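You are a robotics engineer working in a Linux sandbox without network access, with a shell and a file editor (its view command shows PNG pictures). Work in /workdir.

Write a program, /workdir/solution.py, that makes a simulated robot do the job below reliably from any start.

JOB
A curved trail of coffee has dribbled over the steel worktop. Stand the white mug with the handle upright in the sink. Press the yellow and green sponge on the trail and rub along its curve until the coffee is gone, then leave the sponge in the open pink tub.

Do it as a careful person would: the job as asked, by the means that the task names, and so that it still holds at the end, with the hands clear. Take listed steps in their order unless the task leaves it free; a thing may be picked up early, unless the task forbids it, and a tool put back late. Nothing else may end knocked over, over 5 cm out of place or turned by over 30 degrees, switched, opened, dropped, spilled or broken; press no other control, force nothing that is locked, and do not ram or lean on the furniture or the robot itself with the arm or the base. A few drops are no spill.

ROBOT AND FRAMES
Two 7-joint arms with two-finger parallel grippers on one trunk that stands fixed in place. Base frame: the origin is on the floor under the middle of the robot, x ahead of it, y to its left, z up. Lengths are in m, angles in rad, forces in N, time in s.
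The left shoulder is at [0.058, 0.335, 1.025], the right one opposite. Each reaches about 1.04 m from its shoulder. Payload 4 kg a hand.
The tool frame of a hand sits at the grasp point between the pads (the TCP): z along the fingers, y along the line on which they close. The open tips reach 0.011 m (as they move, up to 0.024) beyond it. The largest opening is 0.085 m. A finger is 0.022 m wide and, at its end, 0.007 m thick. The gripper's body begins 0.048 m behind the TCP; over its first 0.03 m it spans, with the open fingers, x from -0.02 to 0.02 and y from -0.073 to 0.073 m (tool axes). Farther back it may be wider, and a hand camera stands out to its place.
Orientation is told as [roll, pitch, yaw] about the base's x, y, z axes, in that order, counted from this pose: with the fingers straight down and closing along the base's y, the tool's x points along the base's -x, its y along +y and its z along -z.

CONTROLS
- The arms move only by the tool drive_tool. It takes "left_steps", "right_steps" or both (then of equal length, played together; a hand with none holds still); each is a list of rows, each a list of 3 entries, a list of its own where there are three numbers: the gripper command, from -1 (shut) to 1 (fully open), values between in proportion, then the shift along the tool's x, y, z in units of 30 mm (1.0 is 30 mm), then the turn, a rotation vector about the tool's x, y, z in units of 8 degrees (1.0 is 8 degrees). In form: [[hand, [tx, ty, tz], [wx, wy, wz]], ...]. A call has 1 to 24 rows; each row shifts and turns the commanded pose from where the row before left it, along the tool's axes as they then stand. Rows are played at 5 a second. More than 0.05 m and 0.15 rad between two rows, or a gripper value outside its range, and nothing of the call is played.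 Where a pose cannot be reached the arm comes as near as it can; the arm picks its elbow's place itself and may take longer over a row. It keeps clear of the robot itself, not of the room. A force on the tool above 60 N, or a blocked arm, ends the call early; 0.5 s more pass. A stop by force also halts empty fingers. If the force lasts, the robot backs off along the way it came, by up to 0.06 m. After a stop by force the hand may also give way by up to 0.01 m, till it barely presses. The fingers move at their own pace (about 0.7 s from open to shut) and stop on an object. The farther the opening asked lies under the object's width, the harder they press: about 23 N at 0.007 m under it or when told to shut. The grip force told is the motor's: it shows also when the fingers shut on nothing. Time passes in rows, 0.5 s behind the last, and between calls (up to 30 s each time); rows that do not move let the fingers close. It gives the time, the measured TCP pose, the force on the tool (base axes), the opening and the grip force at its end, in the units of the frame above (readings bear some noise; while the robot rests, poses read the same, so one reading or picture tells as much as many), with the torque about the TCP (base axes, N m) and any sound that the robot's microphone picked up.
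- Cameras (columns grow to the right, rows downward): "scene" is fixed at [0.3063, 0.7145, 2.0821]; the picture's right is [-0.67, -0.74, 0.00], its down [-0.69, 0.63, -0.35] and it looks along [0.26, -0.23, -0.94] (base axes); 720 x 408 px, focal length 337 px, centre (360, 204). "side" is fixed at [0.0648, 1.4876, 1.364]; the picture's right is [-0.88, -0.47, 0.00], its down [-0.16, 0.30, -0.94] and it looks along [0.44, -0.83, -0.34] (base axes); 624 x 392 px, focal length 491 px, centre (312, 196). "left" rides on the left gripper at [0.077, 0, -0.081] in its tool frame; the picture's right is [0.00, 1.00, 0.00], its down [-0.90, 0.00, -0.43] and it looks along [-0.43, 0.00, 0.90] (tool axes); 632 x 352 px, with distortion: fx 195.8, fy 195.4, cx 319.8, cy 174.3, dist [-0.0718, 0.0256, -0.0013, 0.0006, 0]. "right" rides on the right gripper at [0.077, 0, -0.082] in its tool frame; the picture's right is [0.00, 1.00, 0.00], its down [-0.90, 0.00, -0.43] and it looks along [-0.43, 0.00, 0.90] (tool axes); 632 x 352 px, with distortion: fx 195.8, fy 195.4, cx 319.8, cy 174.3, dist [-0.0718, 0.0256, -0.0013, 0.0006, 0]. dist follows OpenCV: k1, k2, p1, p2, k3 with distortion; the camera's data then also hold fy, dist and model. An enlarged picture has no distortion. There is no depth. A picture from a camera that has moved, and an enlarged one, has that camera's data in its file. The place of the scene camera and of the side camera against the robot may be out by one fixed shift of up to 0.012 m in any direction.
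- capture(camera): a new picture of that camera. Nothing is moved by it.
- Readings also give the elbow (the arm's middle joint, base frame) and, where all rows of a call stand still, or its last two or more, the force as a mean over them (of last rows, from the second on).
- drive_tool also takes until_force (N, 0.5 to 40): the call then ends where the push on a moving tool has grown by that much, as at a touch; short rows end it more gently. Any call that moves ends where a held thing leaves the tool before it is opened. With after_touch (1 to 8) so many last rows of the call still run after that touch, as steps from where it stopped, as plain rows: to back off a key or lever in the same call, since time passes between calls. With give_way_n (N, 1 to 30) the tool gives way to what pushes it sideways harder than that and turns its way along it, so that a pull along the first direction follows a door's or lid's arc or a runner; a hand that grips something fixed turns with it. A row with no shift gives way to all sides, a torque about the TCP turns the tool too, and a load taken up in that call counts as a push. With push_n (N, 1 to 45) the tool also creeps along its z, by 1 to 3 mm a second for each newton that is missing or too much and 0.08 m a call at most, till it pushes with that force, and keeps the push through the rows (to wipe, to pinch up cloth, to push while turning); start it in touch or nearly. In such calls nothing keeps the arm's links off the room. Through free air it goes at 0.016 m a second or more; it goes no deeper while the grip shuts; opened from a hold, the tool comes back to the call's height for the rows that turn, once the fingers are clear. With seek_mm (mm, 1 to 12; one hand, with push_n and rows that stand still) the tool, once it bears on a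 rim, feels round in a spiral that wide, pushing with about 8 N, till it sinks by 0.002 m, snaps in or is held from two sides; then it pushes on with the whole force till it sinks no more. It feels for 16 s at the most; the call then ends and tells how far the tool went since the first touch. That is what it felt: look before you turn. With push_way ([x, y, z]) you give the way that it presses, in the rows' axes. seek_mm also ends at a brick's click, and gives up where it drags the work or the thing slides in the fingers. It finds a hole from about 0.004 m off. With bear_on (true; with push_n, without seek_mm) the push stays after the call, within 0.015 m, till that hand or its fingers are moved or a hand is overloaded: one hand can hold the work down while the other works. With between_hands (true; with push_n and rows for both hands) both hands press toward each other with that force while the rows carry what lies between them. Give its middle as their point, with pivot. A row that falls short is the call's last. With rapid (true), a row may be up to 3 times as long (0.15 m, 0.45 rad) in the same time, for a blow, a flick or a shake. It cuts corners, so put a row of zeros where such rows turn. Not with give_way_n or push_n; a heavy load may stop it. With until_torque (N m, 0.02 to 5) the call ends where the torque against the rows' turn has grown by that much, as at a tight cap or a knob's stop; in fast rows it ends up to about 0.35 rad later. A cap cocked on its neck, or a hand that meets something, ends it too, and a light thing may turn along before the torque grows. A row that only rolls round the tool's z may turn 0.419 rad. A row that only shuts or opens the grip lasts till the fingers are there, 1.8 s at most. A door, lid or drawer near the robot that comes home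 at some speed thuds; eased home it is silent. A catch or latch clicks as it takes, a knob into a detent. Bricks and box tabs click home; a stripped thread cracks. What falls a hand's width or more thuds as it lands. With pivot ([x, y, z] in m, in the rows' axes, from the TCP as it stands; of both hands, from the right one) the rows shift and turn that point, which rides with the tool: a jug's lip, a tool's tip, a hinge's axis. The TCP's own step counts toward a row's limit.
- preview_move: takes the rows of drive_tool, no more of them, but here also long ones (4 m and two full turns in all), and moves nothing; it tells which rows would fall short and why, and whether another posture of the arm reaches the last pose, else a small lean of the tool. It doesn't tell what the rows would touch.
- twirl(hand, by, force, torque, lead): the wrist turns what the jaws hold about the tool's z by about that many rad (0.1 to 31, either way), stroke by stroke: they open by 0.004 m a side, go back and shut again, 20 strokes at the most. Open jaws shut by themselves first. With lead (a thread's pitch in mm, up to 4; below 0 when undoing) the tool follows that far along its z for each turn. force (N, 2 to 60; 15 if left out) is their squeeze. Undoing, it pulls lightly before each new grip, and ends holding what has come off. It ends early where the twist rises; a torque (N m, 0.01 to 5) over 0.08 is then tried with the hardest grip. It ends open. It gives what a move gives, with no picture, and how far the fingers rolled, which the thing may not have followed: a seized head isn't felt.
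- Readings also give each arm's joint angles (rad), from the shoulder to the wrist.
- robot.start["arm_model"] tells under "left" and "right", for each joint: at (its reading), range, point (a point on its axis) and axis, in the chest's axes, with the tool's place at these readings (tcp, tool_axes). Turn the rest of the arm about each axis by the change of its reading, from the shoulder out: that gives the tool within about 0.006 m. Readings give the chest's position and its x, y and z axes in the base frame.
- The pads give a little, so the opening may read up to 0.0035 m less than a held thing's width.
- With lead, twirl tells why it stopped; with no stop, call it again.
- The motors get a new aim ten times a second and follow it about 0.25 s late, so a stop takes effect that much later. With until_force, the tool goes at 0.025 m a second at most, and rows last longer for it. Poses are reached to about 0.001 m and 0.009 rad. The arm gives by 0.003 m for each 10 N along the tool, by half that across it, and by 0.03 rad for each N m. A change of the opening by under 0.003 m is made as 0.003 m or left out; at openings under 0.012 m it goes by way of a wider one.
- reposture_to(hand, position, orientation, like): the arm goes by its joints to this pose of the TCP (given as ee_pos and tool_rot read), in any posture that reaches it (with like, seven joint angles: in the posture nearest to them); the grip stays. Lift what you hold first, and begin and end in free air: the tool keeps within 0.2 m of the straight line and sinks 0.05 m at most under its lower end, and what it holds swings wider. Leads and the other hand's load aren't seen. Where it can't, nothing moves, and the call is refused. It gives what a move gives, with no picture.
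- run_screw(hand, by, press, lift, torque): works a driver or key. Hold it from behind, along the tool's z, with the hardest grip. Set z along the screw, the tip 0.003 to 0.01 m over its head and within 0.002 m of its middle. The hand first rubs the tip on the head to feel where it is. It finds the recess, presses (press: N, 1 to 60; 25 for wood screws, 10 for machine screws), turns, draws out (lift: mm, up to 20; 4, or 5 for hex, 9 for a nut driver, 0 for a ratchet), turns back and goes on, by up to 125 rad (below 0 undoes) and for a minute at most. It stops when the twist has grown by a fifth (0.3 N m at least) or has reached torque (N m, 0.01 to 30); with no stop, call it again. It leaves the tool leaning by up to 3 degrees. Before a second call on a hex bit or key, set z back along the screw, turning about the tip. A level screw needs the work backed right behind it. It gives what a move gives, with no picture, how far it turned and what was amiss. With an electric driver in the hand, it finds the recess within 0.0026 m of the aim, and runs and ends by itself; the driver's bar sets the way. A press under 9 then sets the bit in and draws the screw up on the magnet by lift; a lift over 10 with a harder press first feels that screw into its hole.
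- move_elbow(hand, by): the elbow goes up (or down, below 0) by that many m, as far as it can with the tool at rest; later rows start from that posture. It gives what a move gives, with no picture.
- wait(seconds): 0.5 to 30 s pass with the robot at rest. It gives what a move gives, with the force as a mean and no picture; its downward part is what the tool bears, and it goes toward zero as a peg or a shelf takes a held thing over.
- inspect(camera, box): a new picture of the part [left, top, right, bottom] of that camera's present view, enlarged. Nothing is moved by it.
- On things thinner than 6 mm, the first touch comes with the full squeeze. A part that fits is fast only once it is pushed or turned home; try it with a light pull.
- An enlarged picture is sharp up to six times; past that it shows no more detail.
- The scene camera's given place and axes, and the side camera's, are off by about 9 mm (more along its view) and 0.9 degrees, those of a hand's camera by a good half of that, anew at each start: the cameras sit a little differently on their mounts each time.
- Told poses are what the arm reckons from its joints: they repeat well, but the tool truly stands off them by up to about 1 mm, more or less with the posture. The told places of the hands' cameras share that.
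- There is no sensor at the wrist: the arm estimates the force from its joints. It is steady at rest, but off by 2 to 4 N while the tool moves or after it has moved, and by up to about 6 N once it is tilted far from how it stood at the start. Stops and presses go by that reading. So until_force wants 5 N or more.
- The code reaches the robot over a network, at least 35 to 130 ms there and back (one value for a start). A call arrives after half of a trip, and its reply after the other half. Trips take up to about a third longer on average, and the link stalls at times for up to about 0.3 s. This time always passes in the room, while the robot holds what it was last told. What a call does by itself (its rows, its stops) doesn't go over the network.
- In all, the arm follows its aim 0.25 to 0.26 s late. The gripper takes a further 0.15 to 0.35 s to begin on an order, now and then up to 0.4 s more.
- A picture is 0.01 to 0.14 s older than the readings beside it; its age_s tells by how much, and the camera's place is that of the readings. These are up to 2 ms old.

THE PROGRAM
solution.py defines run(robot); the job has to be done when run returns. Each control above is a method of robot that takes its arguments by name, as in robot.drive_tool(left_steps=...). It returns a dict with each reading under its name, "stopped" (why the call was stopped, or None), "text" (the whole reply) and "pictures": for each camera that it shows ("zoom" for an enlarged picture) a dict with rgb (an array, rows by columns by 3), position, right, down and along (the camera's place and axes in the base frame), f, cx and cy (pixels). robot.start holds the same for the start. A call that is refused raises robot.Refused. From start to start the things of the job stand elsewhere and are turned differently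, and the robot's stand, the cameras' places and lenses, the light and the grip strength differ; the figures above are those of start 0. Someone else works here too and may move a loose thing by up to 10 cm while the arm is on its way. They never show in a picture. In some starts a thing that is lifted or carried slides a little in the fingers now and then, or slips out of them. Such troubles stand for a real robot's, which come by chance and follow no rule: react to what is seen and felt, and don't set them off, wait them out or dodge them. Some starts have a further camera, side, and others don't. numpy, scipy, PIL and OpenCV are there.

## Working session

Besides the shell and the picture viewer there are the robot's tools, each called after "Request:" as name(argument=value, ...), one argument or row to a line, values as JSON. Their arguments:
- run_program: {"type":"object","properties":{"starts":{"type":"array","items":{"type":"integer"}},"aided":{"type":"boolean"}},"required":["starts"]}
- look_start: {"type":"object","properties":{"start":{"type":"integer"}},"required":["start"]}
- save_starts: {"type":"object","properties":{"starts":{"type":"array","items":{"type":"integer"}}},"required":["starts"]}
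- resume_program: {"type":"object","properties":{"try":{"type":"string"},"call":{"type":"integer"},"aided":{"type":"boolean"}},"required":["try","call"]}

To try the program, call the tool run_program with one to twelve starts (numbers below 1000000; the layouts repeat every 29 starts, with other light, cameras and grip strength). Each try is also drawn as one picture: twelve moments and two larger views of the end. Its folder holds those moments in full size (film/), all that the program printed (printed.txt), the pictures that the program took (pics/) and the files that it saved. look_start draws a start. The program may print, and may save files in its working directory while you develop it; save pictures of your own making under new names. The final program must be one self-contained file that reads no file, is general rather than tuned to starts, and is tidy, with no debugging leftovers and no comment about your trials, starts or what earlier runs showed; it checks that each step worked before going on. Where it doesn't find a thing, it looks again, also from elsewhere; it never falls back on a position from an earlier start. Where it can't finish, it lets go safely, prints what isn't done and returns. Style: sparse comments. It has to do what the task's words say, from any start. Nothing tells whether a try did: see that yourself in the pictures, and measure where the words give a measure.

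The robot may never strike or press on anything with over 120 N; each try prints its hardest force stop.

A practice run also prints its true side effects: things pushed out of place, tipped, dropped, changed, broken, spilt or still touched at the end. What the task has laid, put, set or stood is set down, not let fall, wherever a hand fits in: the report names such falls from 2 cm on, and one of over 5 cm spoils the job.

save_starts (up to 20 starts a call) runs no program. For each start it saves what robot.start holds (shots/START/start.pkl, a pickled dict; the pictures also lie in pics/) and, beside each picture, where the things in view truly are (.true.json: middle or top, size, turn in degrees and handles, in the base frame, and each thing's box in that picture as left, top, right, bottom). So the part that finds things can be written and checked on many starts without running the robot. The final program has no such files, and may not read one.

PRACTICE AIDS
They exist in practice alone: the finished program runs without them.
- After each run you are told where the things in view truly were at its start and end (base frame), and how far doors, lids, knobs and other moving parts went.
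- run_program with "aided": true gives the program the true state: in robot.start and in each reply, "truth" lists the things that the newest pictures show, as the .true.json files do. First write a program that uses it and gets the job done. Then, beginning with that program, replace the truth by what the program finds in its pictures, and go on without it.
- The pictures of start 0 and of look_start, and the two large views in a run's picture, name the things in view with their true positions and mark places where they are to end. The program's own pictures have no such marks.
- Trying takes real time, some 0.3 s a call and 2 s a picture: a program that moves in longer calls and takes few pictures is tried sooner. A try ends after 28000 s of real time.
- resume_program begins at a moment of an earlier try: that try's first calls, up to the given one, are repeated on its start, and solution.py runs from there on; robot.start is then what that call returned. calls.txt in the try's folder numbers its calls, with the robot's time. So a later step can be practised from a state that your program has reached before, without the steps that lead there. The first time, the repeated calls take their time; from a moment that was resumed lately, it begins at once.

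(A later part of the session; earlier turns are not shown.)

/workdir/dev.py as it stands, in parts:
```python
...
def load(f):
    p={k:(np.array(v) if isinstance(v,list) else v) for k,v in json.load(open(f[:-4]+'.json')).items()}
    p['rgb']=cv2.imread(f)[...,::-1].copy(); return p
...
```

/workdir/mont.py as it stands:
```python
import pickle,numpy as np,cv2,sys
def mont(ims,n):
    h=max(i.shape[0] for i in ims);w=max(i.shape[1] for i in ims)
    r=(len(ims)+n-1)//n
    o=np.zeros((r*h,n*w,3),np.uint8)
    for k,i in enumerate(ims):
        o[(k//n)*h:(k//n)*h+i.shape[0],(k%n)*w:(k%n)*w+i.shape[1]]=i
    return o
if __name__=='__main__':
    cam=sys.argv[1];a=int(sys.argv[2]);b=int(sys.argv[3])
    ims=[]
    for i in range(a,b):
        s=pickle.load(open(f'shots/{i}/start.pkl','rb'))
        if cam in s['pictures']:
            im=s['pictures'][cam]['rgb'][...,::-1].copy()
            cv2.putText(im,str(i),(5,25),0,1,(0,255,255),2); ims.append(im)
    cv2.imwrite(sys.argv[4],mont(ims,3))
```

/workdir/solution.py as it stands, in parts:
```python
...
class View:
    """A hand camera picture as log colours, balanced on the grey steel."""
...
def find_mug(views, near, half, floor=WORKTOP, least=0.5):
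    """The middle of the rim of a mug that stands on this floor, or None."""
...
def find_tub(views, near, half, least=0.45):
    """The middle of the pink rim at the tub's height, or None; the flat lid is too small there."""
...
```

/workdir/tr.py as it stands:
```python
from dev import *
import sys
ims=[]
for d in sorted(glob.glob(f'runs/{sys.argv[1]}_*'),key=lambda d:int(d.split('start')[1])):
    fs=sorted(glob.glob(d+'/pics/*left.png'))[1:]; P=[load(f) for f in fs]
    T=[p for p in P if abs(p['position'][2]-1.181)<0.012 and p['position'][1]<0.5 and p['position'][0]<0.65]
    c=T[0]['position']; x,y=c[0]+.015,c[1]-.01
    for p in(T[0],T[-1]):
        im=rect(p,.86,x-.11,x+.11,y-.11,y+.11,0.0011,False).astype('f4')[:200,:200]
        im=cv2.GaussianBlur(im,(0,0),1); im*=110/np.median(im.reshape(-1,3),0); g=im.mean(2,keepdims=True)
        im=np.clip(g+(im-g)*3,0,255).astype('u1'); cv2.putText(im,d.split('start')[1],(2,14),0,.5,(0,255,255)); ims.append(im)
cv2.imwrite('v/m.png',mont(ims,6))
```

```bash
cd /workdir && python tr.py 015; cp v/m.png v/trail015.png; python - <<'E'
import cv2,numpy as np,glob
ims=[]
for d in sorted(glob.glob('/workdir/runs/015_*')):
    f=sorted(glob.glob(d+'/film/*.png'))[-1]
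    im=cv2.imread(f)[70:330,150:480]; im=cv2.resize(im,None,fx=1.2,fy=1.2); im=np.clip(im*1.4,0,255).astype('u1')
    cv2.putText(im,d.split('start')[1],(2,18),0,.7,(0,255,255),2); ims.append(im)
cv2.imwrite('/workdir/v/end015.png',np.vstack([np.hstack(ims[i:i+4]) for i in (0,4,8)]))
E
wc -c runs/015_*/printed.txt | head -13; ls runs/015_start206; cat runs/015_start206/calls.txt | tr '\n' ';' | cut -c1-1500
```

```text
0 runs/015_start203/printed.txt
0 runs/015_start204/printed.txt
0 runs/015_start205/printed.txt
0 runs/015_start206/printed.txt
0 runs/015_start207/printed.txt
0 runs/015_start208/printed.txt
0 runs/015_start209/printed.txt
0 runs/015_start210/printed.txt
0 runs/015_start211/printed.txt
0 runs/015_start212/printed.txt
0 runs/015_start214/printed.txt
0 runs/015_start215/printed.txt
0 total
calls.txt
film
film.png
pics
printed.txt
solution.py
1 1.2 s drive_tool;2 2.5 s reposture_to;3 4.6 s drive_tool;4 4.6 s capture;5 6.5 s drive_tool;6 6.5 s capture;7 12.6 s drive_tool;8 12.7 s capture;9 14.7 s drive_tool;10 14.7 s capture;11 18.1 s drive_tool;12 18.2 s capture;13 19.7 s drive_tool;14 19.8 s capture;15 21.0 s drive_tool;16 21.0 s capture;17 22.4 s drive_tool;18 23.1 s drive_tool;19 23.2 s capture;20 24.3 s drive_tool;21 24.4 s capture;22 26.8 s drive_tool;23 28.8 s drive_tool;24 29.7 s drive_tool;25 32.1 s drive_tool;26 34.5 s drive_tool;27 35.4 s drive_tool;28 38.4 s drive_tool;29 40.3 s drive_tool;30 41.3 s drive_tool;31 43.0 s drive_tool;32 43.1 s capture;33 44.9 s drive_tool;34 49.3 s drive_tool;35 49.4 s capture;36 55.0 s drive_tool;37 55.0 s capture;38 56.0 s drive_tool;39 56.1 s capture;40 56.9 s drive_tool;41 59.0 s drive_tool;42 59.0 s capture;43 61.0 s drive_tool;44 62.0 s drive_tool;45 66.6 s drive_tool;46 66.6 s capture;47 68.5 s drive_tool;48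 70.5 s drive_tool;49 73.9 s drive_tool;50 77.2 s drive_tool;51 80.6 s drive_tool;52 81.6 s drive_tool;53 83.3 s drive_tool;54 83.4 s capture;55 85.2 s drive_tool;56 87.5 s drive_tool;57 90.8 s drive_tool;58 94.2 s drive_tool;59 97.6 s drive_tool;60 98.5 s drive_tool;61 100.5 s drive_tool;62 100.5 s capture;63 102.5 s drive_tool;64 104.8 s drive_tool;65 108.1 s drive_tool;66 111.5 s drive_tool;67 114.8 s drive_tool;68 115.8 s drive_tool;69 117.6 s drive_tool;70 117.6 s capture;71 119.4 s drive_tool;72 121.8 s drive_tool;73 125.2 s drive_tool;74 128.5 s drive_tool
```

View /workdir/v/trail015.png

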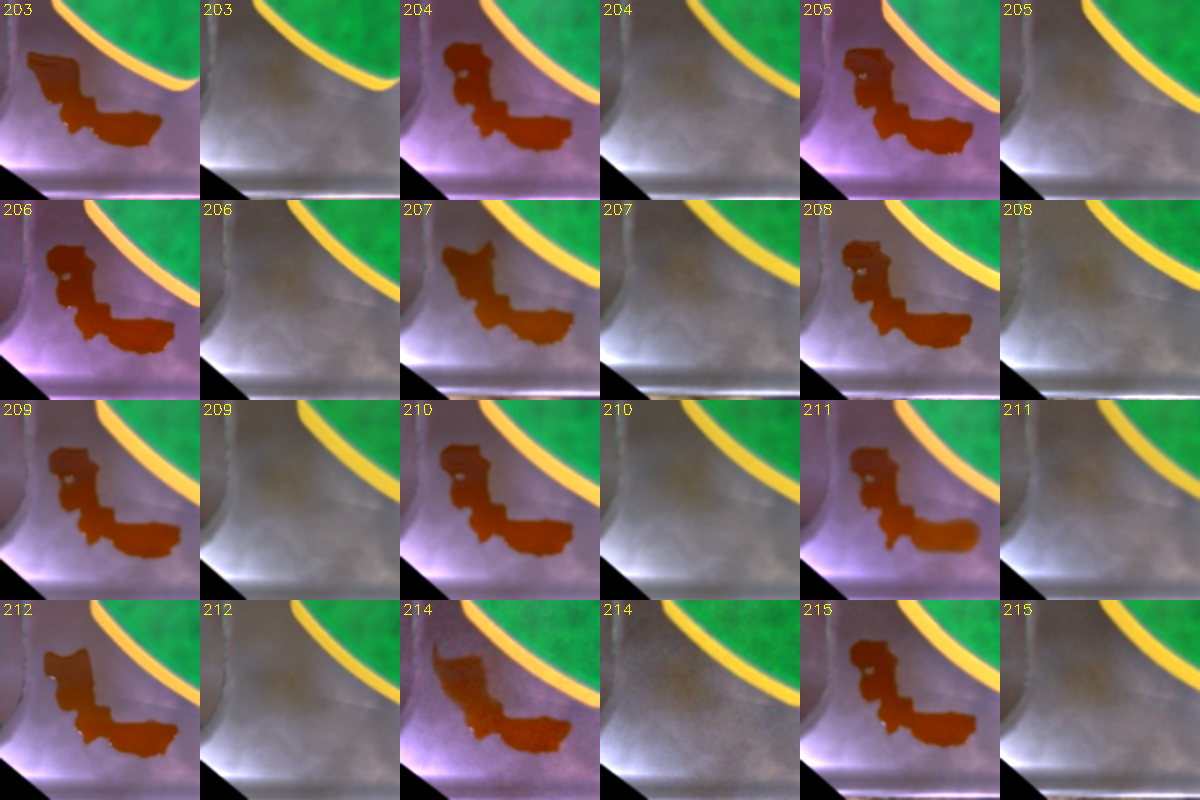

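View /workdir/v/end015.png

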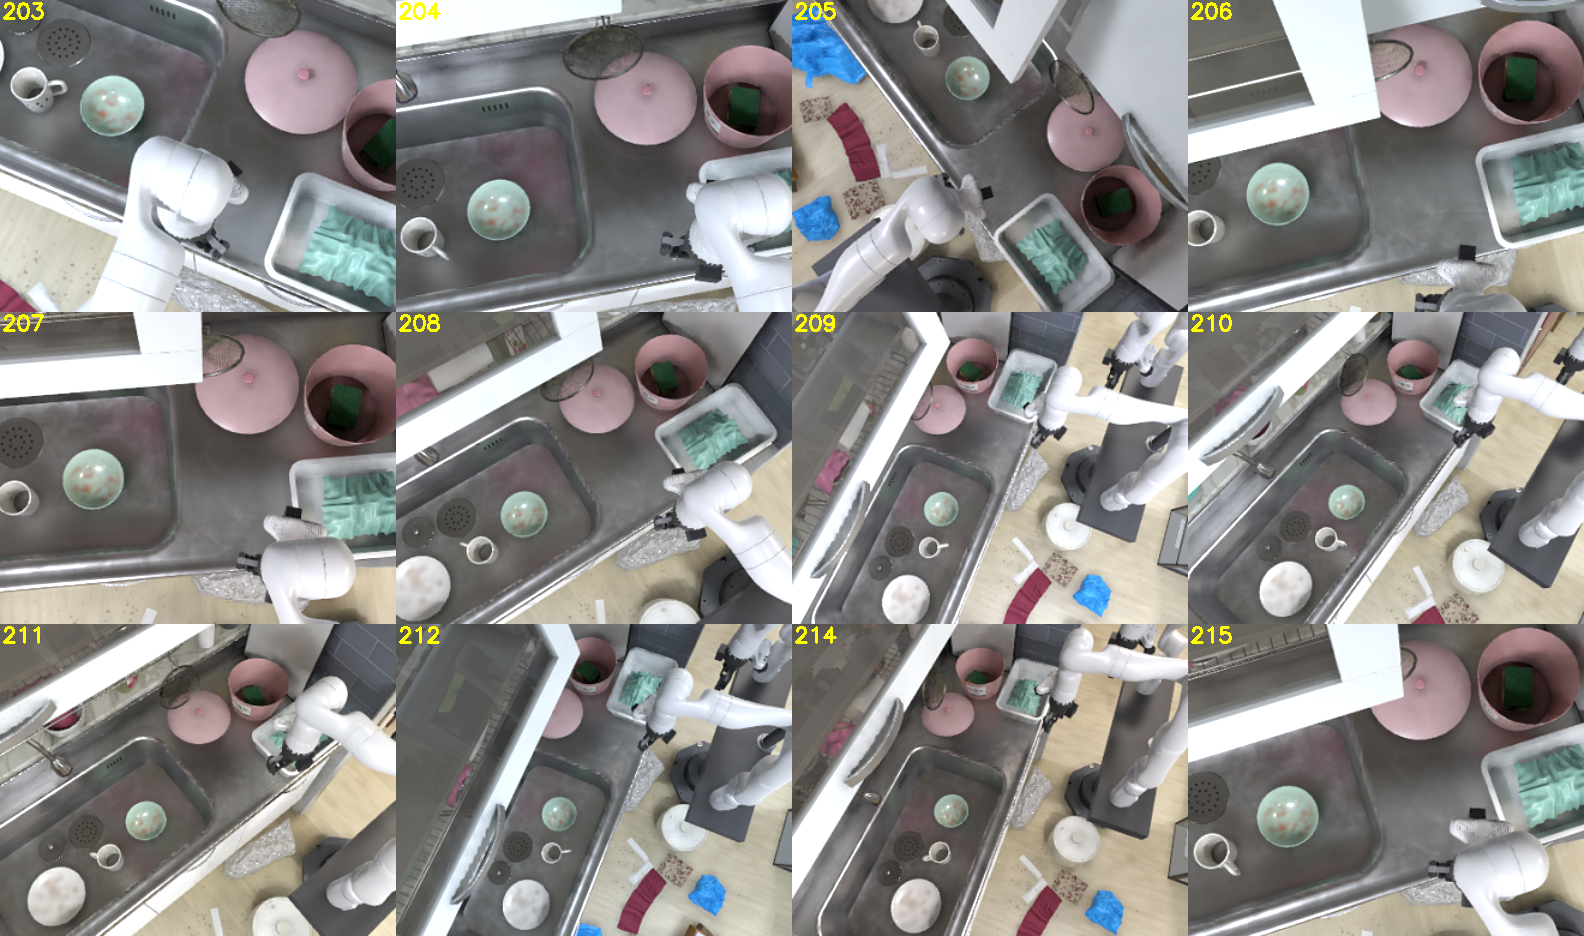

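Request:
run_program(
  starts=[216,217,218,219,220,221,222,223,224,225,226,227],
)

```text
start 216: the program ran to its end; ended at 146 s after 80 calls; force stops 0; side effects: none; picture: runs/016_start216/film.png
truly, at the start (base frame, m): mug middle [0.7, 0.263, 0.91], turned 60.0 degrees; sink top [0.765, 0.85, 0.685], turned -90.0 degrees; sponge middle [0.72, 0.399, 0.876]; washing tub middle [0.83, 0.055, 0.923], turned -90.0 degrees; food waste bag middle [0.606, 0.038, 0.891], its own corners [[0.531, 0.133, 0.864], [0.536, -0.055, 0.864], [0.68, -0.04, 0.864], [0.681, 0.117, 0.864]], 63% lying open; draining tray middle [0.6, 0.047, 0.897], turned -90.0 degrees
truly, at the end (base frame, m): mug middle [0.703, 0.855, 0.735], turned 65.0 degrees; sink top [0.765, 0.85, 0.685], turned -90.0 degrees; sponge middle [0.847, 0.051, 0.88]; washing tub middle [0.83, 0.055, 0.923], turned -90.0 degrees; food waste bag middle [0.606, 0.038, 0.891], its own corners [[0.531, 0.133, 0.864], [0.536, -0.055, 0.864], [0.68, -0.04, 0.864], [0.681, 0.117, 0.864]], 63% lying open; draining tray middle [0.6, 0.047, 0.897], turned -90.0 degrees; sieve middle [0.877, 0.375, 1.182], turned -90.0 degrees
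truly, parts that move: tap spout turns from -35 (shut) to 25 (open) degrees: 0 at the start, 0 to 0 on the way, 0 at the end; left sink door turns from 0 (shut) to 95 (open) degrees: 0 at the start, 0 to 0 on the way, 0 at the end; right sink door turns from 0 (shut) to 95 (open) degrees: 0 at the start, 0 to 0 on the way, 0 at the end; corner cupboard door turns from 0 (shut) to 95 (open) degrees: 0 at the start, 0 to 0 on the way, 0 at the end

start 217: the program ran to its end; ended at 135 s after 73 calls; force stops 0; side effects: none; picture: runs/016_start217/film.png
truly, at the start (base frame, m): mug middle [0.655, 0.261, 0.91], turned 12.0 degrees; sink top [0.715, 0.85, 0.685], turned -90.0 degrees; sponge middle [0.73, 0.38, 0.876]; washing tub middle [0.78, 0.055, 0.923], turned -90.0 degrees; food waste bag middle [0.556, 0.038, 0.891], its own corners [[0.481, 0.133, 0.864], [0.486, -0.055, 0.864], [0.63, -0.04, 0.864], [0.631, 0.117, 0.864]], 63% lying open; draining tray middle [0.55, 0.047, 0.897], turned -90.0 degrees; chopping board middle [0.825, -0.091, 1.09], turned 180.0 degrees
truly, at the end (base frame, m): mug middle [0.666, 0.845, 0.735], turned 45.0 degrees; sink top [0.715, 0.85, 0.685], turned -90.0 degrees; sponge middle [0.784, 0.051, 0.88]; washing tub middle [0.78, 0.055, 0.923], turned -90.0 degrees; food waste bag middle [0.556, 0.038, 0.891], its own corners [[0.481, 0.133, 0.864], [0.486, -0.055, 0.864], [0.63, -0.04, 0.864], [0.631, 0.117, 0.864]], 63% lying open; draining tray middle [0.55, 0.047, 0.897], turned -90.0 degrees; sieve middle [0.827, 0.375, 1.182], turned -90.0 degrees
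truly, parts that move: tap spout turns from -35 (shut) to 25 (open) degrees: 0 at the start, 0 to 0 on the way, 0 at the end; left sink door turns from 0 (shut) to 95 (open) degrees: 0 at the start, 0 to 0 on the way, 0 at the end; right sink door turns from 0 (shut) to 95 (open) degrees: 0 at the start, 0 to 0 on the way, 0 at the end; dish soap pump slides from 0 (shut) to 13 (open) mm: -0 at the start, -0 to -0 on the way, -0 at the end; corner cupboard door turns from 0 (shut) to 95 (open) degrees: 0 at the start, 0 to 0 on the way, 0 at the end

start 218: the program ran to its end; ended at 141 s after 73 calls; force stops 0; side effects: none; picture: runs/016_start218/film.png
truly, at the start (base frame, m): mug middle [0.599, 0.261, 0.91], turned 6.0 degrees; sink top [0.765, 0.85, 0.685], turned -90.0 degrees; sponge middle [0.78, 0.38, 0.876]; washing tub middle [0.83, 0.055, 0.923], turned -90.0 degrees; food waste bag middle [0.606, 0.038, 0.891], its own corners [[0.531, 0.133, 0.864], [0.536, -0.055, 0.864], [0.68, -0.04, 0.864], [0.681, 0.117, 0.864]], 63% lying open; draining tray middle [0.6, 0.047, 0.897], turned -90.0 degrees; chopping board middle [0.875, -0.091, 1.09], turned 180.0 degrees
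truly, at the end (base frame, m): mug middle [0.731, 0.862, 0.735], turned 55.0 degrees; sink top [0.765, 0.85, 0.685], turned -90.0 degrees; sponge middle [0.846, 0.048, 0.88]; washing tub middle [0.83, 0.055, 0.923], turned -90.0 degrees; food waste bag middle [0.606, 0.038, 0.891], its own corners [[0.531, 0.133, 0.864], [0.536, -0.055, 0.864], [0.68, -0.04, 0.864], [0.681, 0.117, 0.864]], 63% lying open; draining tray middle [0.6, 0.047, 0.897], turned -90.0 degrees; sieve middle [0.877, 0.375, 1.182], turned -90.0 degrees
truly, parts that move: tap spout turns from -35 (shut) to 25 (open) degrees: 0 at the start, 0 to 0 on the way, 0 at the end; left sink door turns from 0 (shut) to 95 (open) degrees: 0 at the start, 0 to 0 on the way, 0 at the end; right sink door turns from 0 (shut) to 95 (open) degrees: 0 at the start, 0 to 0 on the way, 0 at the end; dish soap pump slides from 0 (shut) to 13 (open) mm: -0 at the start, -0 to -0 on the way, -0 at the end; corner cupboard door turns from 0 (shut) to 95 (open) degrees: 0 at the start, 0 to 0 on the way, 0 at the end

start 219: the program ran to its end; ended at 138 s after 77 calls; force stops 0; side effects: none; picture: runs/016_start219/film.png
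truly, at the start (base frame, m): mug middle [0.65, 0.263, 0.91], turned 60.0 degrees; sink top [0.715, 0.85, 0.685], turned -90.0 degrees; sponge middle [0.65, 0.395, 0.876]; washing tub middle [0.78, 0.055, 0.923], turned -90.0 degrees; food waste bag middle [0.556, 0.038, 0.891], its own corners [[0.481, 0.133, 0.864], [0.486, -0.055, 0.864], [0.63, -0.04, 0.864], [0.631, 0.117, 0.864]], 63% lying open; draining tray middle [0.55, 0.047, 0.897], turned -90.0 degrees; chopping board middle [0.825, -0.091, 1.09], turned 180.0 degrees
truly, at the end (base frame, m): mug middle [0.66, 0.823, 0.735], turned 70.0 degrees; sink top [0.715, 0.85, 0.685], turned -90.0 degrees; sponge middle [0.787, 0.051, 0.88]; washing tub middle [0.78, 0.055, 0.923], turned -90.0 degrees; food waste bag middle [0.556, 0.038, 0.891], its own corners [[0.481, 0.133, 0.864], [0.486, -0.055, 0.864], [0.63, -0.04, 0.864], [0.631, 0.117, 0.864]], 63% lying open; draining tray middle [0.55, 0.047, 0.897], turned -90.0 degrees; sieve middle [0.827, 0.375, 1.182], turned -90.0 degrees
truly, parts that move: tap spout turns from -35 (shut) to 25 (open) degrees: 0 at the start, 0 to 0 on the way, 0 at the end; left sink door turns from 0 (shut) to 95 (open) degrees: 0 at the start, 0 to 0 on the way, 0 at the end; right sink door turns from 0 (shut) to 95 (open) degrees: 0 at the start, 0 to 0 on the way, 0 at the end; corner cupboard door turns from 0 (shut) to 95 (open) degrees: 0 at the start, 0 to 0 on the way, 0 at the end

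start 220: the program ran to its end; ended at 152 s after 81 calls; force stops 0; side effects: none; picture: runs/016_start220/film.png
truly, at the start (base frame, m): mug middle [0.572, 0.266, 0.91], turned -2.0 degrees; sink top [0.765, 0.85, 0.685], turned -90.0 degrees; sponge middle [0.78, 0.38, 0.876]; washing tub middle [0.83, 0.055, 0.923], turned -90.0 degrees; food waste bag middle [0.606, 0.038, 0.891], its own corners [[0.531, 0.133, 0.864], [0.536, -0.055, 0.864], [0.68, -0.04, 0.864], [0.681, 0.117, 0.864]], 63% lying open; draining tray middle [0.6, 0.047, 0.897], turned -90.0 degrees; chopping board middle [0.875, -0.091, 1.09], turned 180.0 degrees
truly, at the end (base frame, m): mug middle [0.721, 0.831, 0.735], turned 32.0 degrees; sink top [0.765, 0.85, 0.685], turned -90.0 degrees; sponge middle [0.844, 0.049, 0.88]; washing tub middle [0.83, 0.055, 0.923], turned -90.0 degrees; food waste bag middle [0.606, 0.038, 0.891], its own corners [[0.531, 0.133, 0.864], [0.536, -0.055, 0.864], [0.68, -0.04, 0.864], [0.681, 0.117, 0.864]], 63% lying open; draining tray middle [0.6, 0.047, 0.897], turned -90.0 degrees; sieve middle [0.877, 0.375, 1.182], turned -90.0 degrees
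truly, parts that move: tap spout turns from -35 (shut) to 25 (open) degrees: 0 at the start, 0 to 0 on the way, 0 at the end; left sink door turns from 0 (shut) to 95 (open) degrees: 0 at the start, 0 to 0 on the way, 0 at the end; right sink door turns from 0 (shut) to 95 (open) degrees: 0 at the start, 0 to 0 on the way, 0 at the end; dish soap pump slides from 0 (shut) to 13 (open) mm: -0 at the start, -0 to -0 on the way, -0 at the end; corner cupboard door turns from 0 (shut) to 95 (open) degrees: 0 at the start, 0 to 0 on the way, 0 at the end

start 221: the program ran to its end; ended at 141 s after 75 calls; force stops 0; side effects: none; picture: runs/016_start221/film.png
truly, at the start (base frame, m): mug middle [0.7, 0.263, 0.91], turned 60.0 degrees; sink top [0.765, 0.85, 0.685], turned -90.0 degrees; sponge middle [0.707, 0.395, 0.876]; washing tub middle [0.83, 0.055, 0.923], turned -90.0 degrees; food waste bag middle [0.606, 0.038, 0.891], its own corners [[0.531, 0.133, 0.864], [0.536, -0.055, 0.864], [0.68, -0.04, 0.864], [0.681, 0.117, 0.864]], 63% lying open; draining tray middle [0.6, 0.047, 0.897], turned -90.0 degrees
truly, at the end (base frame, m): mug middle [0.714, 0.85, 0.735], turned 87.0 degrees; sink top [0.765, 0.85, 0.685], turned -90.0 degrees; sponge middle [0.845, 0.049, 0.88]; washing tub middle [0.83, 0.055, 0.923], turned -90.0 degrees; draining tray middle [0.6, 0.047, 0.897], turned -90.0 degrees; food waste bag middle [0.606, 0.038, 0.891], its own corners [[0.531, 0.133, 0.864], [0.536, -0.055, 0.864], [0.68, -0.04, 0.864], [0.681, 0.117, 0.864]], 63% lying open; sieve middle [0.877, 0.375, 1.182], turned -90.0 degrees
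truly, parts that move: tap spout turns from -35 (shut) to 25 (open) degrees: 0 at the start, 0 to 0 on the way, 0 at the end; left sink door turns from 0 (shut) to 95 (open) degrees: 0 at the start, 0 to 0 on the way, 0 at the end; right sink door turns from 0 (shut) to 95 (open) degrees: 0 at the start, 0 to 0 on the way, 0 at the end; corner cupboard door turns from 0 (shut) to 95 (open) degrees: 0 at the start, 0 to 0 on the way, 0 at the end

start 222: the program ran to its end; ended at 161 s after 81 calls; force stops 0; side effects: none; picture: runs/016_start222/film.png
truly, at the start (base frame, m): mug middle [0.684, 0.265, 0.91], turned 4.0 degrees; sink top [0.765, 0.85, 0.685], turned -90.0 degrees; sponge middle [0.78, 0.38, 0.876]; washing tub middle [0.83, 0.055, 0.923], turned -90.0 degrees; fridge freezer door middle [0.558, -0.568, 1.265], turned to 0.0 degrees (shut 0.0, open 112.0)
truly, at the end (base frame, m): mug middle [0.72, 0.84, 0.735], turned 35.0 degrees; sink top [0.765, 0.85, 0.685], turned -90.0 degrees; sponge middle [0.845, 0.047, 0.88]; washing tub middle [0.83, 0.055, 0.923], turned -90.0 degrees; fridge freezer door middle [0.558, -0.568, 1.265], turned to 0.0 degrees (shut 0.0, open 112.0); draining tray middle [0.6, 0.047, 0.897], turned -90.0 degrees; food waste bag middle [0.606, 0.038, 0.891], its own corners [[0.531, 0.133, 0.864], [0.536, -0.055, 0.864], [0.68, -0.04, 0.864], [0.681, 0.117, 0.864]], 63% lying open; sieve middle [0.877, 0.375, 1.182], turned -90.0 degrees
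truly, parts that move: fridge freezer door turns from 0 (shut) to 112 (open) degrees: 0 at the start, 0 to 0 on the way, 0 at the end; tap spout turns from -35 (shut) to 25 (open) degrees: 0 at the start, 0 to 0 on the way, 0 at the end; left sink door turns from 0 (shut) to 95 (open) degrees: 0 at the start, 0 to 0 on the way, 0 at the end; right sink door turns from 0 (shut) to 95 (open) degrees: 0 at the start, 0 to 0 on the way, 0 at the end; dish soap pump slides from 0 (shut) to 13 (open) mm: -0 at the start, -0 to -0 on the way, -0 at the end; corner cupboard door turns from 0 (shut) to 95 (open) degrees: 0 at the start, 0 to 0 on the way, 0 at the end

start 223: the program ran to its end; ended at 153 s after 83 calls; force stops 0; side effects: none; picture: runs/016_start223/film.png
truly, at the start (base frame, m): mug middle [0.65, 0.313, 0.91], turned 60.0 degrees; sink top [0.715, 0.9, 0.685], turned -90.0 degrees; sponge middle [0.671, 0.449, 0.876]; washing tub middle [0.78, 0.105, 0.923], turned -90.0 degrees; food waste bag middle [0.556, 0.088, 0.891], its own corners [[0.481, 0.183, 0.864], [0.486, -0.005, 0.864], [0.63, 0.01, 0.864], [0.631, 0.167, 0.864]], 63% lying open; draining tray middle [0.55, 0.097, 0.897], turned -90.0 degrees
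truly, at the end (base frame, m): mug middle [0.66, 0.884, 0.735], turned 92.0 degrees; sink top [0.715, 0.9, 0.685], turned -90.0 degrees; sponge middle [0.782, 0.104, 0.88]; washing tub middle [0.78, 0.105, 0.923], turned -90.0 degrees; draining tray middle [0.55, 0.097, 0.897], turned -90.0 degrees; food waste bag middle [0.556, 0.088, 0.891], its own corners [[0.481, 0.183, 0.864], [0.486, -0.005, 0.864], [0.63, 0.01, 0.864], [0.631, 0.167, 0.864]], 63% lying open; sieve middle [0.827, 0.425, 1.182], turned -90.0 degrees
truly, parts that move: tap spout turns from -35 (shut) to 25 (open) degrees: 0 at the start, 0 to 0 on the way, 0 at the end; left sink door turns from 0 (shut) to 95 (open) degrees: 0 at the start, 0 to 0 on the way, 0 at the end; right sink door turns from 0 (shut) to 95 (open) degrees: 0 at the start, 0 to 0 on the way, 0 at the end; corner cupboard door turns from 0 (shut) to 95 (open) degrees: 0 at the start, 0 to 0 on the way, 0 at the end

start 224: the program ran to its end; ended at 153 s after 83 calls; force stops 0; side effects: none; picture: runs/016_start224/film.png
truly, at the start (base frame, m): mug middle [0.693, 0.275, 0.91], turned 92.0 degrees; sink top [0.765, 0.85, 0.685], turned -90.0 degrees; sponge middle [0.78, 0.38, 0.876]; washing tub middle [0.83, 0.055, 0.923], turned -90.0 degrees; food waste bag middle [0.606, 0.038, 0.891], its own corners [[0.531, 0.133, 0.864], [0.536, -0.055, 0.864], [0.68, -0.04, 0.864], [0.681, 0.117, 0.864]], 63% lying open; draining tray middle [0.6, 0.047, 0.897], turned -90.0 degrees; chopping board middle [0.875, -0.091, 1.09], turned 180.0 degrees
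truly, at the end (base frame, m): mug middle [0.715, 0.835, 0.735], turned 70.0 degrees; sink top [0.765, 0.85, 0.685], turned -90.0 degrees; sponge middle [0.846, 0.05, 0.88]; washing tub middle [0.83, 0.055, 0.923], turned -90.0 degrees; food waste bag middle [0.606, 0.038, 0.891], its own corners [[0.531, 0.133, 0.864], [0.536, -0.055, 0.864], [0.68, -0.04, 0.864], [0.681, 0.117, 0.864]], 63% lying open; draining tray middle [0.6, 0.047, 0.897], turned -90.0 degrees; sieve middle [0.877, 0.375, 1.182], turned -90.0 degrees
truly, parts that move: tap spout turns from -35 (shut) to 25 (open) degrees: 0 at the start, 0 to 0 on the way, 0 at the end; left sink door turns from 0 (shut) to 95 (open) degrees: 0 at the start, 0 to 0 on the way, 0 at the end; right sink door turns from 0 (shut) to 95 (open) degrees: 0 at the start, 0 to 0 on the way, 0 at the end; dish soap pump slides from 0 (shut) to 13 (open) mm: -0 at the start, -0 to -0 on the way, -0 at the end; corner cupboard door turns from 0 (shut) to 95 (open) degrees: 0 at the start, 0 to 0 on the way, 0 at the end

start 225: the program ran to its end; ended at 149 s after 83 calls; force stops 0; side effects: none; picture: runs/016_start225/film.png
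truly, at the start (base frame, m): mug middle [0.7, 0.263, 0.91], turned 60.0 degrees; sink top [0.765, 0.85, 0.685], turned -90.0 degrees; sponge middle [0.78, 0.38, 0.876]; washing tub middle [0.83, 0.055, 0.923], turned -90.0 degrees; food waste bag middle [0.606, 0.038, 0.891], its own corners [[0.531, 0.133, 0.864], [0.536, -0.055, 0.864], [0.68, -0.04, 0.864], [0.681, 0.117, 0.864]], 63% lying open; draining tray middle [0.6, 0.047, 0.897], turned -90.0 degrees; chopping board middle [0.875, -0.091, 1.09], turned 180.0 degrees
truly, at the end (base frame, m): mug middle [0.709, 0.819, 0.735], turned 69.0 degrees; sink top [0.765, 0.85, 0.685], turned -90.0 degrees; sponge middle [0.841, 0.048, 0.88]; washing tub middle [0.83, 0.055, 0.923], turned -90.0 degrees; food waste bag middle [0.606, 0.038, 0.891], its own corners [[0.531, 0.133, 0.864], [0.536, -0.055, 0.864], [0.68, -0.04, 0.864], [0.681, 0.117, 0.864]], 63% lying open; draining tray middle [0.6, 0.047, 0.897], turned -90.0 degrees; sieve middle [0.877, 0.375, 1.182], turned -90.0 degrees
truly, parts that move: tap spout turns from -35 (shut) to 25 (open) degrees: 0 at the start, 0 to 0 on the way, 0 at the end; left sink door turns from 0 (shut) to 95 (open) degrees: 0 at the start, 0 to 0 on the way, 0 at the end; right sink door turns from 0 (shut) to 95 (open) degrees: 0 at the start, 0 to 0 on the way, 0 at the end; dish soap pump slides from 0 (shut) to 13 (open) mm: -0 at the start, -0 to -0 on the way, -0 at the end; corner cupboard door turns from 0 (shut) to 95 (open) degrees: 0 at the start, 0 to 0 on the way, 0 at the end

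start 226: the program ran to its end; ended at 153 s after 83 calls; force stops 0; side effects: none; picture: runs/016_start226/film.png
truly, at the start (base frame, m): mug middle [0.65, 0.313, 0.91], turned 60.0 degrees; sink top [0.715, 0.9, 0.685], turned -90.0 degrees; sponge middle [0.73, 0.43, 0.876]; washing tub middle [0.78, 0.105, 0.923], turned -90.0 degrees; food waste bag middle [0.556, 0.088, 0.891], its own corners [[0.481, 0.183, 0.864], [0.486, -0.005, 0.864], [0.63, 0.01, 0.864], [0.631, 0.167, 0.864]], 63% lying open; draining tray middle [0.55, 0.097, 0.897], turned -90.0 degrees; chopping board middle [0.825, -0.041, 1.09], turned 180.0 degrees
truly, at the end (base frame, m): mug middle [0.658, 0.876, 0.735], turned 76.0 degrees; sink top [0.715, 0.9, 0.685], turned -90.0 degrees; sponge middle [0.789, 0.102, 0.88]; washing tub middle [0.78, 0.105, 0.923], turned -90.0 degrees; draining tray middle [0.55, 0.097, 0.897], turned -90.0 degrees; food waste bag middle [0.556, 0.088, 0.891], its own corners [[0.481, 0.183, 0.864], [0.486, -0.005, 0.864], [0.63, 0.01, 0.864], [0.631, 0.167, 0.864]], 63% lying open; sieve middle [0.826, 0.425, 1.182], turned -90.0 degrees
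truly, parts that move: tap spout turns from -35 (shut) to 25 (open) degrees: 0 at the start, 0 to 0 on the way, 0 at the end; left sink door turns from 0 (shut) to 95 (open) degrees: 0 at the start, 0 to 0 on the way, 0 at the end; right sink door turns from 0 (shut) to 95 (open) degrees: 0 at the start, 0 to 0 on the way, 0 at the end; dish soap pump slides from 0 (shut) to 13 (open) mm: -0 at the start, -0 to -0 on the way, -0 at the end; corner cupboard door turns from 0 (shut) to 95 (open) degrees: 0 at the start, 0 to 0 on the way, 0 at the end

start 227: the program ran to its end; ended at 162 s after 84 calls; force stops 0; side effects: none; picture: runs/016_start227/film.png
truly, at the start (base frame, m): mug middle [0.65, 0.263, 0.91], turned 60.0 degrees; sink top [0.715, 0.85, 0.685], turned -90.0 degrees; sponge middle [0.674, 0.392, 0.876]; washing tub middle [0.78, 0.055, 0.923], turned -90.0 degrees; food waste bag middle [0.556, 0.038, 0.891], its own corners [[0.481, 0.133, 0.864], [0.486, -0.055, 0.864], [0.63, -0.04, 0.864], [0.631, 0.117, 0.864]], 63% lying open; draining tray middle [0.55, 0.047, 0.897], turned -90.0 degrees
truly, at the end (base frame, m): mug middle [0.658, 0.857, 0.735], turned 86.0 degrees; sink top [0.715, 0.85, 0.685], turned -90.0 degrees; sponge middle [0.784, 0.052, 0.88]; washing tub middle [0.78, 0.055, 0.923], turned -90.0 degrees; food waste bag middle [0.556, 0.038, 0.891], its own corners [[0.481, 0.133, 0.864], [0.486, -0.055, 0.864], [0.63, -0.04, 0.864], [0.631, 0.117, 0.864]], 63% lying open; draining tray middle [0.55, 0.047, 0.897], turned -90.0 degrees; sieve middle [0.827, 0.375, 1.182], turned -90.0 degrees
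truly, parts that move: tap spout turns from -35 (shut) to 25 (open) degrees: 0 at the start, 0 to 0 on the way, 0 at the end; left sink door turns from 0 (shut) to 95 (open) degrees: 0 at the start, 0 to 0 on the way, 0 at the end; right sink door turns from 0 (shut) to 95 (open) degrees: 0 at the start, 0 to 0 on the way, 0 at the end; corner cupboard door turns from 0 (shut) to 95 (open) degrees: 0 at the start, 0 to 0 on the way, 0 at the end
```

```bash
cd /workdir && python tr.py 016; cp v/m.png v/trail016.png; python - <<'E'
import cv2,numpy as np,glob,json
ims=[]
for d in sorted(glob.glob('/workdir/runs/016_*')):
    f=sorted(glob.glob(d+'/film/*.png'))[-1]
    im=cv2.imread(f)[70:330,150:480]; im=cv2.resize(im,None,fx=1.2,fy=1.2); im=np.clip(im*1.4,0,255).astype('u1')
    cv2.putText(im,d.split('start')[1],(2,18),0,.7,(0,255,255),2); ims.append(im)
cv2.imwrite('/workdir/v/end016.png',np.vstack([np.hstack(ims[i:i+4]) for i in (0,4,8)]))
from dev import *
for d in sorted(glob.glob('/workdir/runs/01[56]_*')):
    fs=sorted(glob.glob(d+'/pics/*left.png'))[1:]
    print(d[-3:], ' '.join('%d'%round(100*load(f)['position'][2]-100) for f in fs))
E
cat runs/016_*/printed.txt | wc -c; cmp solution.py final_v1.py && cmp solution.py runs/016_start227/solution.py && echo same
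```

```text
203 22 21 18 13 14 8 5 22 6 1 -3 18 18 18 18 18 15 18
204 21 21 18 13 14 9 5 22 6 1 -3 18 18 18 18 18 18 15 18
205 21 21 18 13 14 14 8 5 21 6 1 -3 18 18 18 18 18 15 18
206 21 21 18 13 15 15 9 15 9 5 21 6 1 -3 18 18 18 18 18 18 15 18
207 21 21 18 13 15 15 9 5 21 6 1 -3 18 18 18 18 15 18
208 22 21 18 13 15 9 15 9 5 22 6 1 -3 18 18 18 18 18 15 18
209 21 21 18 13 14 9 5 21 6 1 -3 18 18 18 18 18 15 18
210 22 21 18 13 14 9 5 21 6 1 -3 18 18 18 18 18 18 15 18
211 21 21 18 13 14 9 5 21 6 1 -3 18 18 18 18 18 18 15 17
212 21 21 18 13 14 8 4 21 6 1 -3 18 18 18 18 18 18 15 18 15 18
214 21 21 18 13 15 9 5 21 6 1 -3 18 18 18 18 18 15 18
215 21 21 18 13 14 9 5 21 6 1 -3 18 18 18 18 18 18 15 18
216 21 21 18 13 15 15 9 15 9 5 21 6 1 -3 18 18 18 18 18 15 18
217 22 21 18 13 14 9 5 21 6 1 -3 18 18 18 18 18 14 18
218 21 22 18 13 15 9 5 21 6 1 -3 18 18 18 18 18 15 18
219 21 21 18 13 14 14 8 4 21 6 1 -3 18 18 18 18 18 15 18
220 21 21 18 13 15 9 5 21 6 1 -3 18 18 18 18 18 18 15 18
221 21 21 18 13 14 15 9 5 21 6 1 -3 18 18 18 18 18 15 18
222 21 21 18 13 15 9 5 22 6 1 -3 18 18 18 18 18 18 15 18
223 21 21 18 13 14 14 9 5 21 6 1 -3 18 18 18 18 18 18 14 18
224 21 21 18 13 14 15 9 5 21 6 1 -3 18 18 18 18 18 18 15 18
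225 21 21 18 13 14 14 9 5 22 6 1 -3 18 18 18 18 18 18 15 18
226 21 21 18 13 14 14 9 5 21 6 1 -3 18 18 18 18 18 18 14 18
227 22 21 18 13 14 14 8 5 21 6 1 -3 18 18 18 18 18 18 14 18
0
same
```

View /workdir/v/trail016.png

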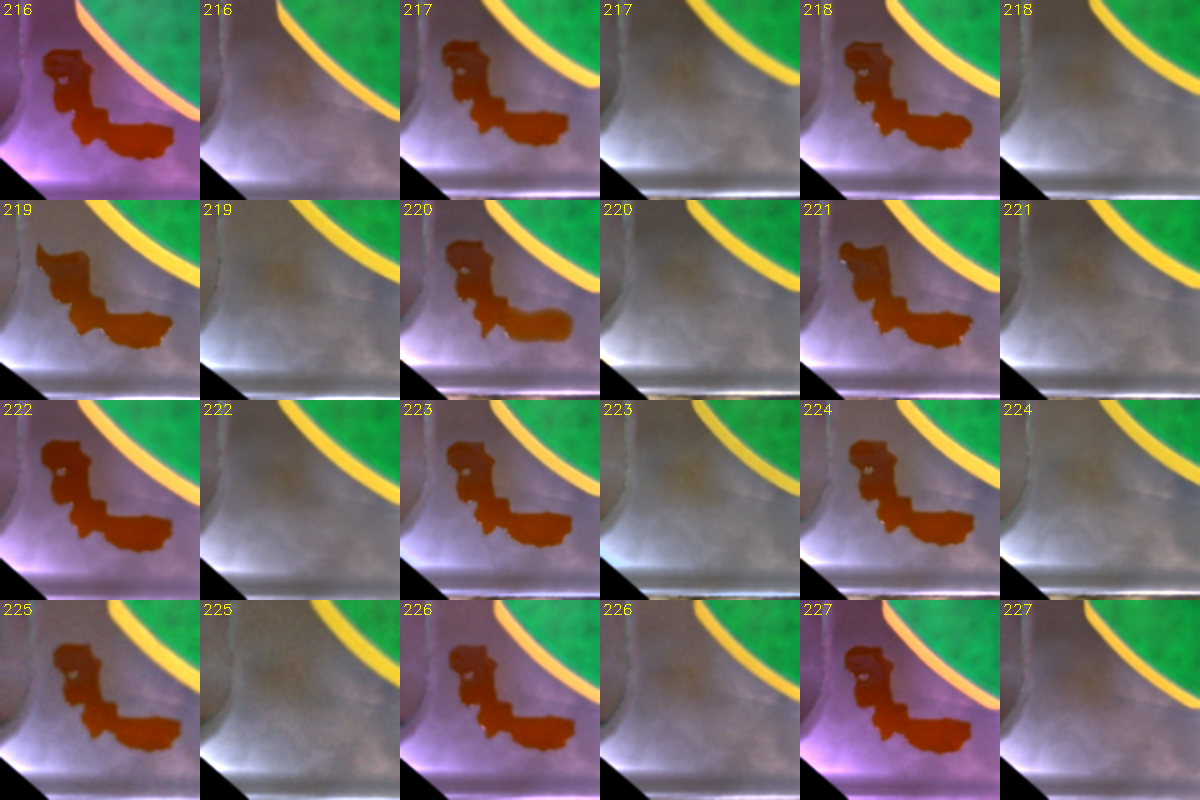

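View /workdir/v/end016.png

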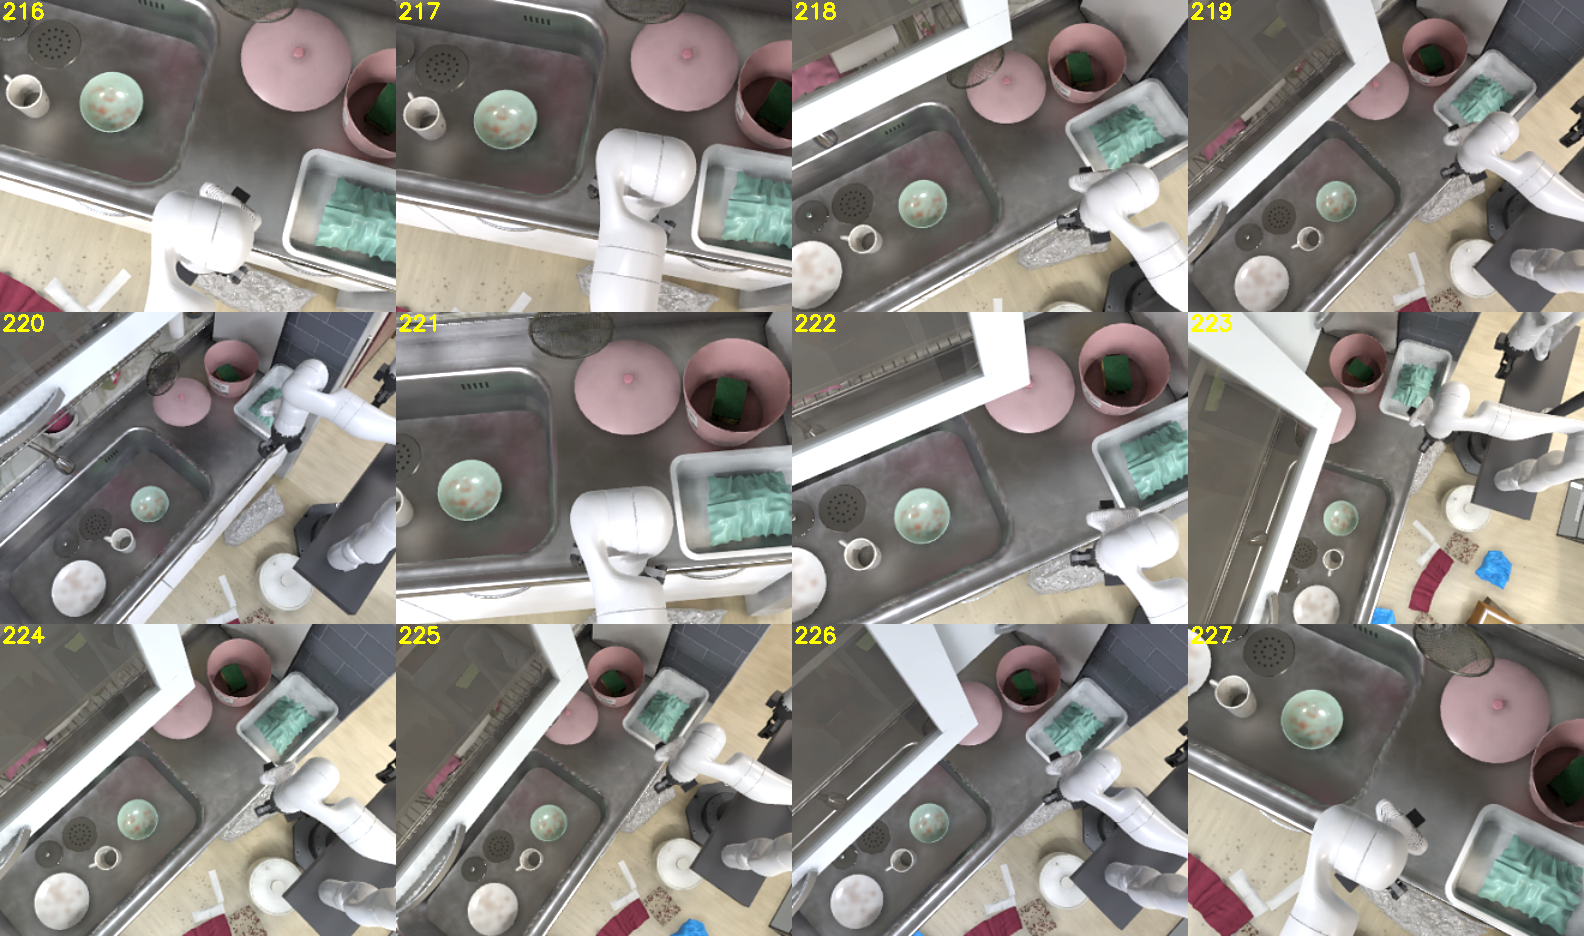

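```bash
cd /workdir && tail -22 runs/015_start212/calls.txt | tr '\n' ';'; echo; python - <<'E'
from dev import *
import solution as S
fs=sorted(glob.glob('runs/015_start212/pics/*left.png'))[-5:]
ims=[]
for f in fs:
    p=load(f); print(f[-12:],np.round(p['position'],3), S.find_tub([S.View(p)],np.array([.78,.055]),.12))
    ims.append(cv2.resize(cv2.imread(f),(474,264)))
for d in ('015_start206','015_start208','016_start216'):
    fs=sorted(glob.glob(f'runs/{d}/pics/*left.png'))[5:11]
    print(d,[ (lambda m: None if m is None else np.round(m,3).tolist())(S.find_mug([S.View(load(f))],np.array([.68,.27]),.14,least=.4)) for f in fs])
ims.append(np.zeros_like(ims[0]))
cv2.imwrite('v/m.png',np.vstack([np.hstack(ims[:3]),np.hstack(ims[3:])]))
E
```

```text
67 120.6 s drive_tool;68 123.9 s drive_tool;69 124.9 s drive_tool;70 126.6 s drive_tool;71 126.7 s capture;72 131.6 s drive_tool;73 131.7 s capture;74 132.7 s drive_tool;75 132.7 s capture;76 133.7 s drive_tool;77 136.2 s drive_tool;78 137.4 s drive_tool;79 138.1 s drive_tool;80 138.2 s capture;81 140.0 s drive_tool;82 140.0 s capture;83 141.2 s drive_tool;84 148.2 s drive_tool;85 150.9 s drive_tool;86 152.8 s drive_tool;87 152.8 s capture;88 155.8 s drive_tool;
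093_left.png [0.779 0.06  1.179] [0.782  0.0595]
095_left.png [0.79  0.055 1.148] [0.782  0.0595]
100_left.png [0.78  0.057 1.177] [0.782  0.0595]
103_left.png [0.789 0.055 1.147] [0.782  0.0595]
109_left.png [0.789 0.054 1.178] [0.782  0.0595]
015_start206 [[0.693, 0.247], [0.693, 0.248], [0.722, 0.259], [0.722, 0.258], [0.722, 0.259], None]
015_start208 [[0.675, 0.265], [0.61, 0.262], [0.594, 0.262], [0.596, 0.262], None, None]
016_start216 [[0.692, 0.248], [0.692, 0.248], [0.723, 0.254], [0.722, 0.254], [0.72, 0.256], None]
```

View /workdir/v/m.png

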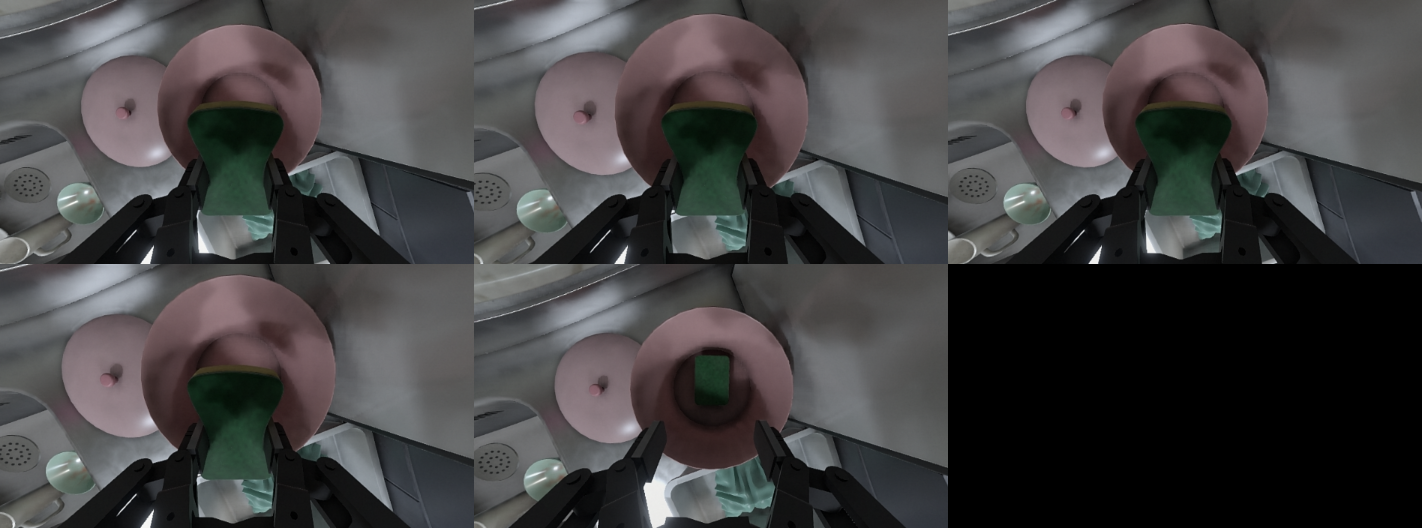

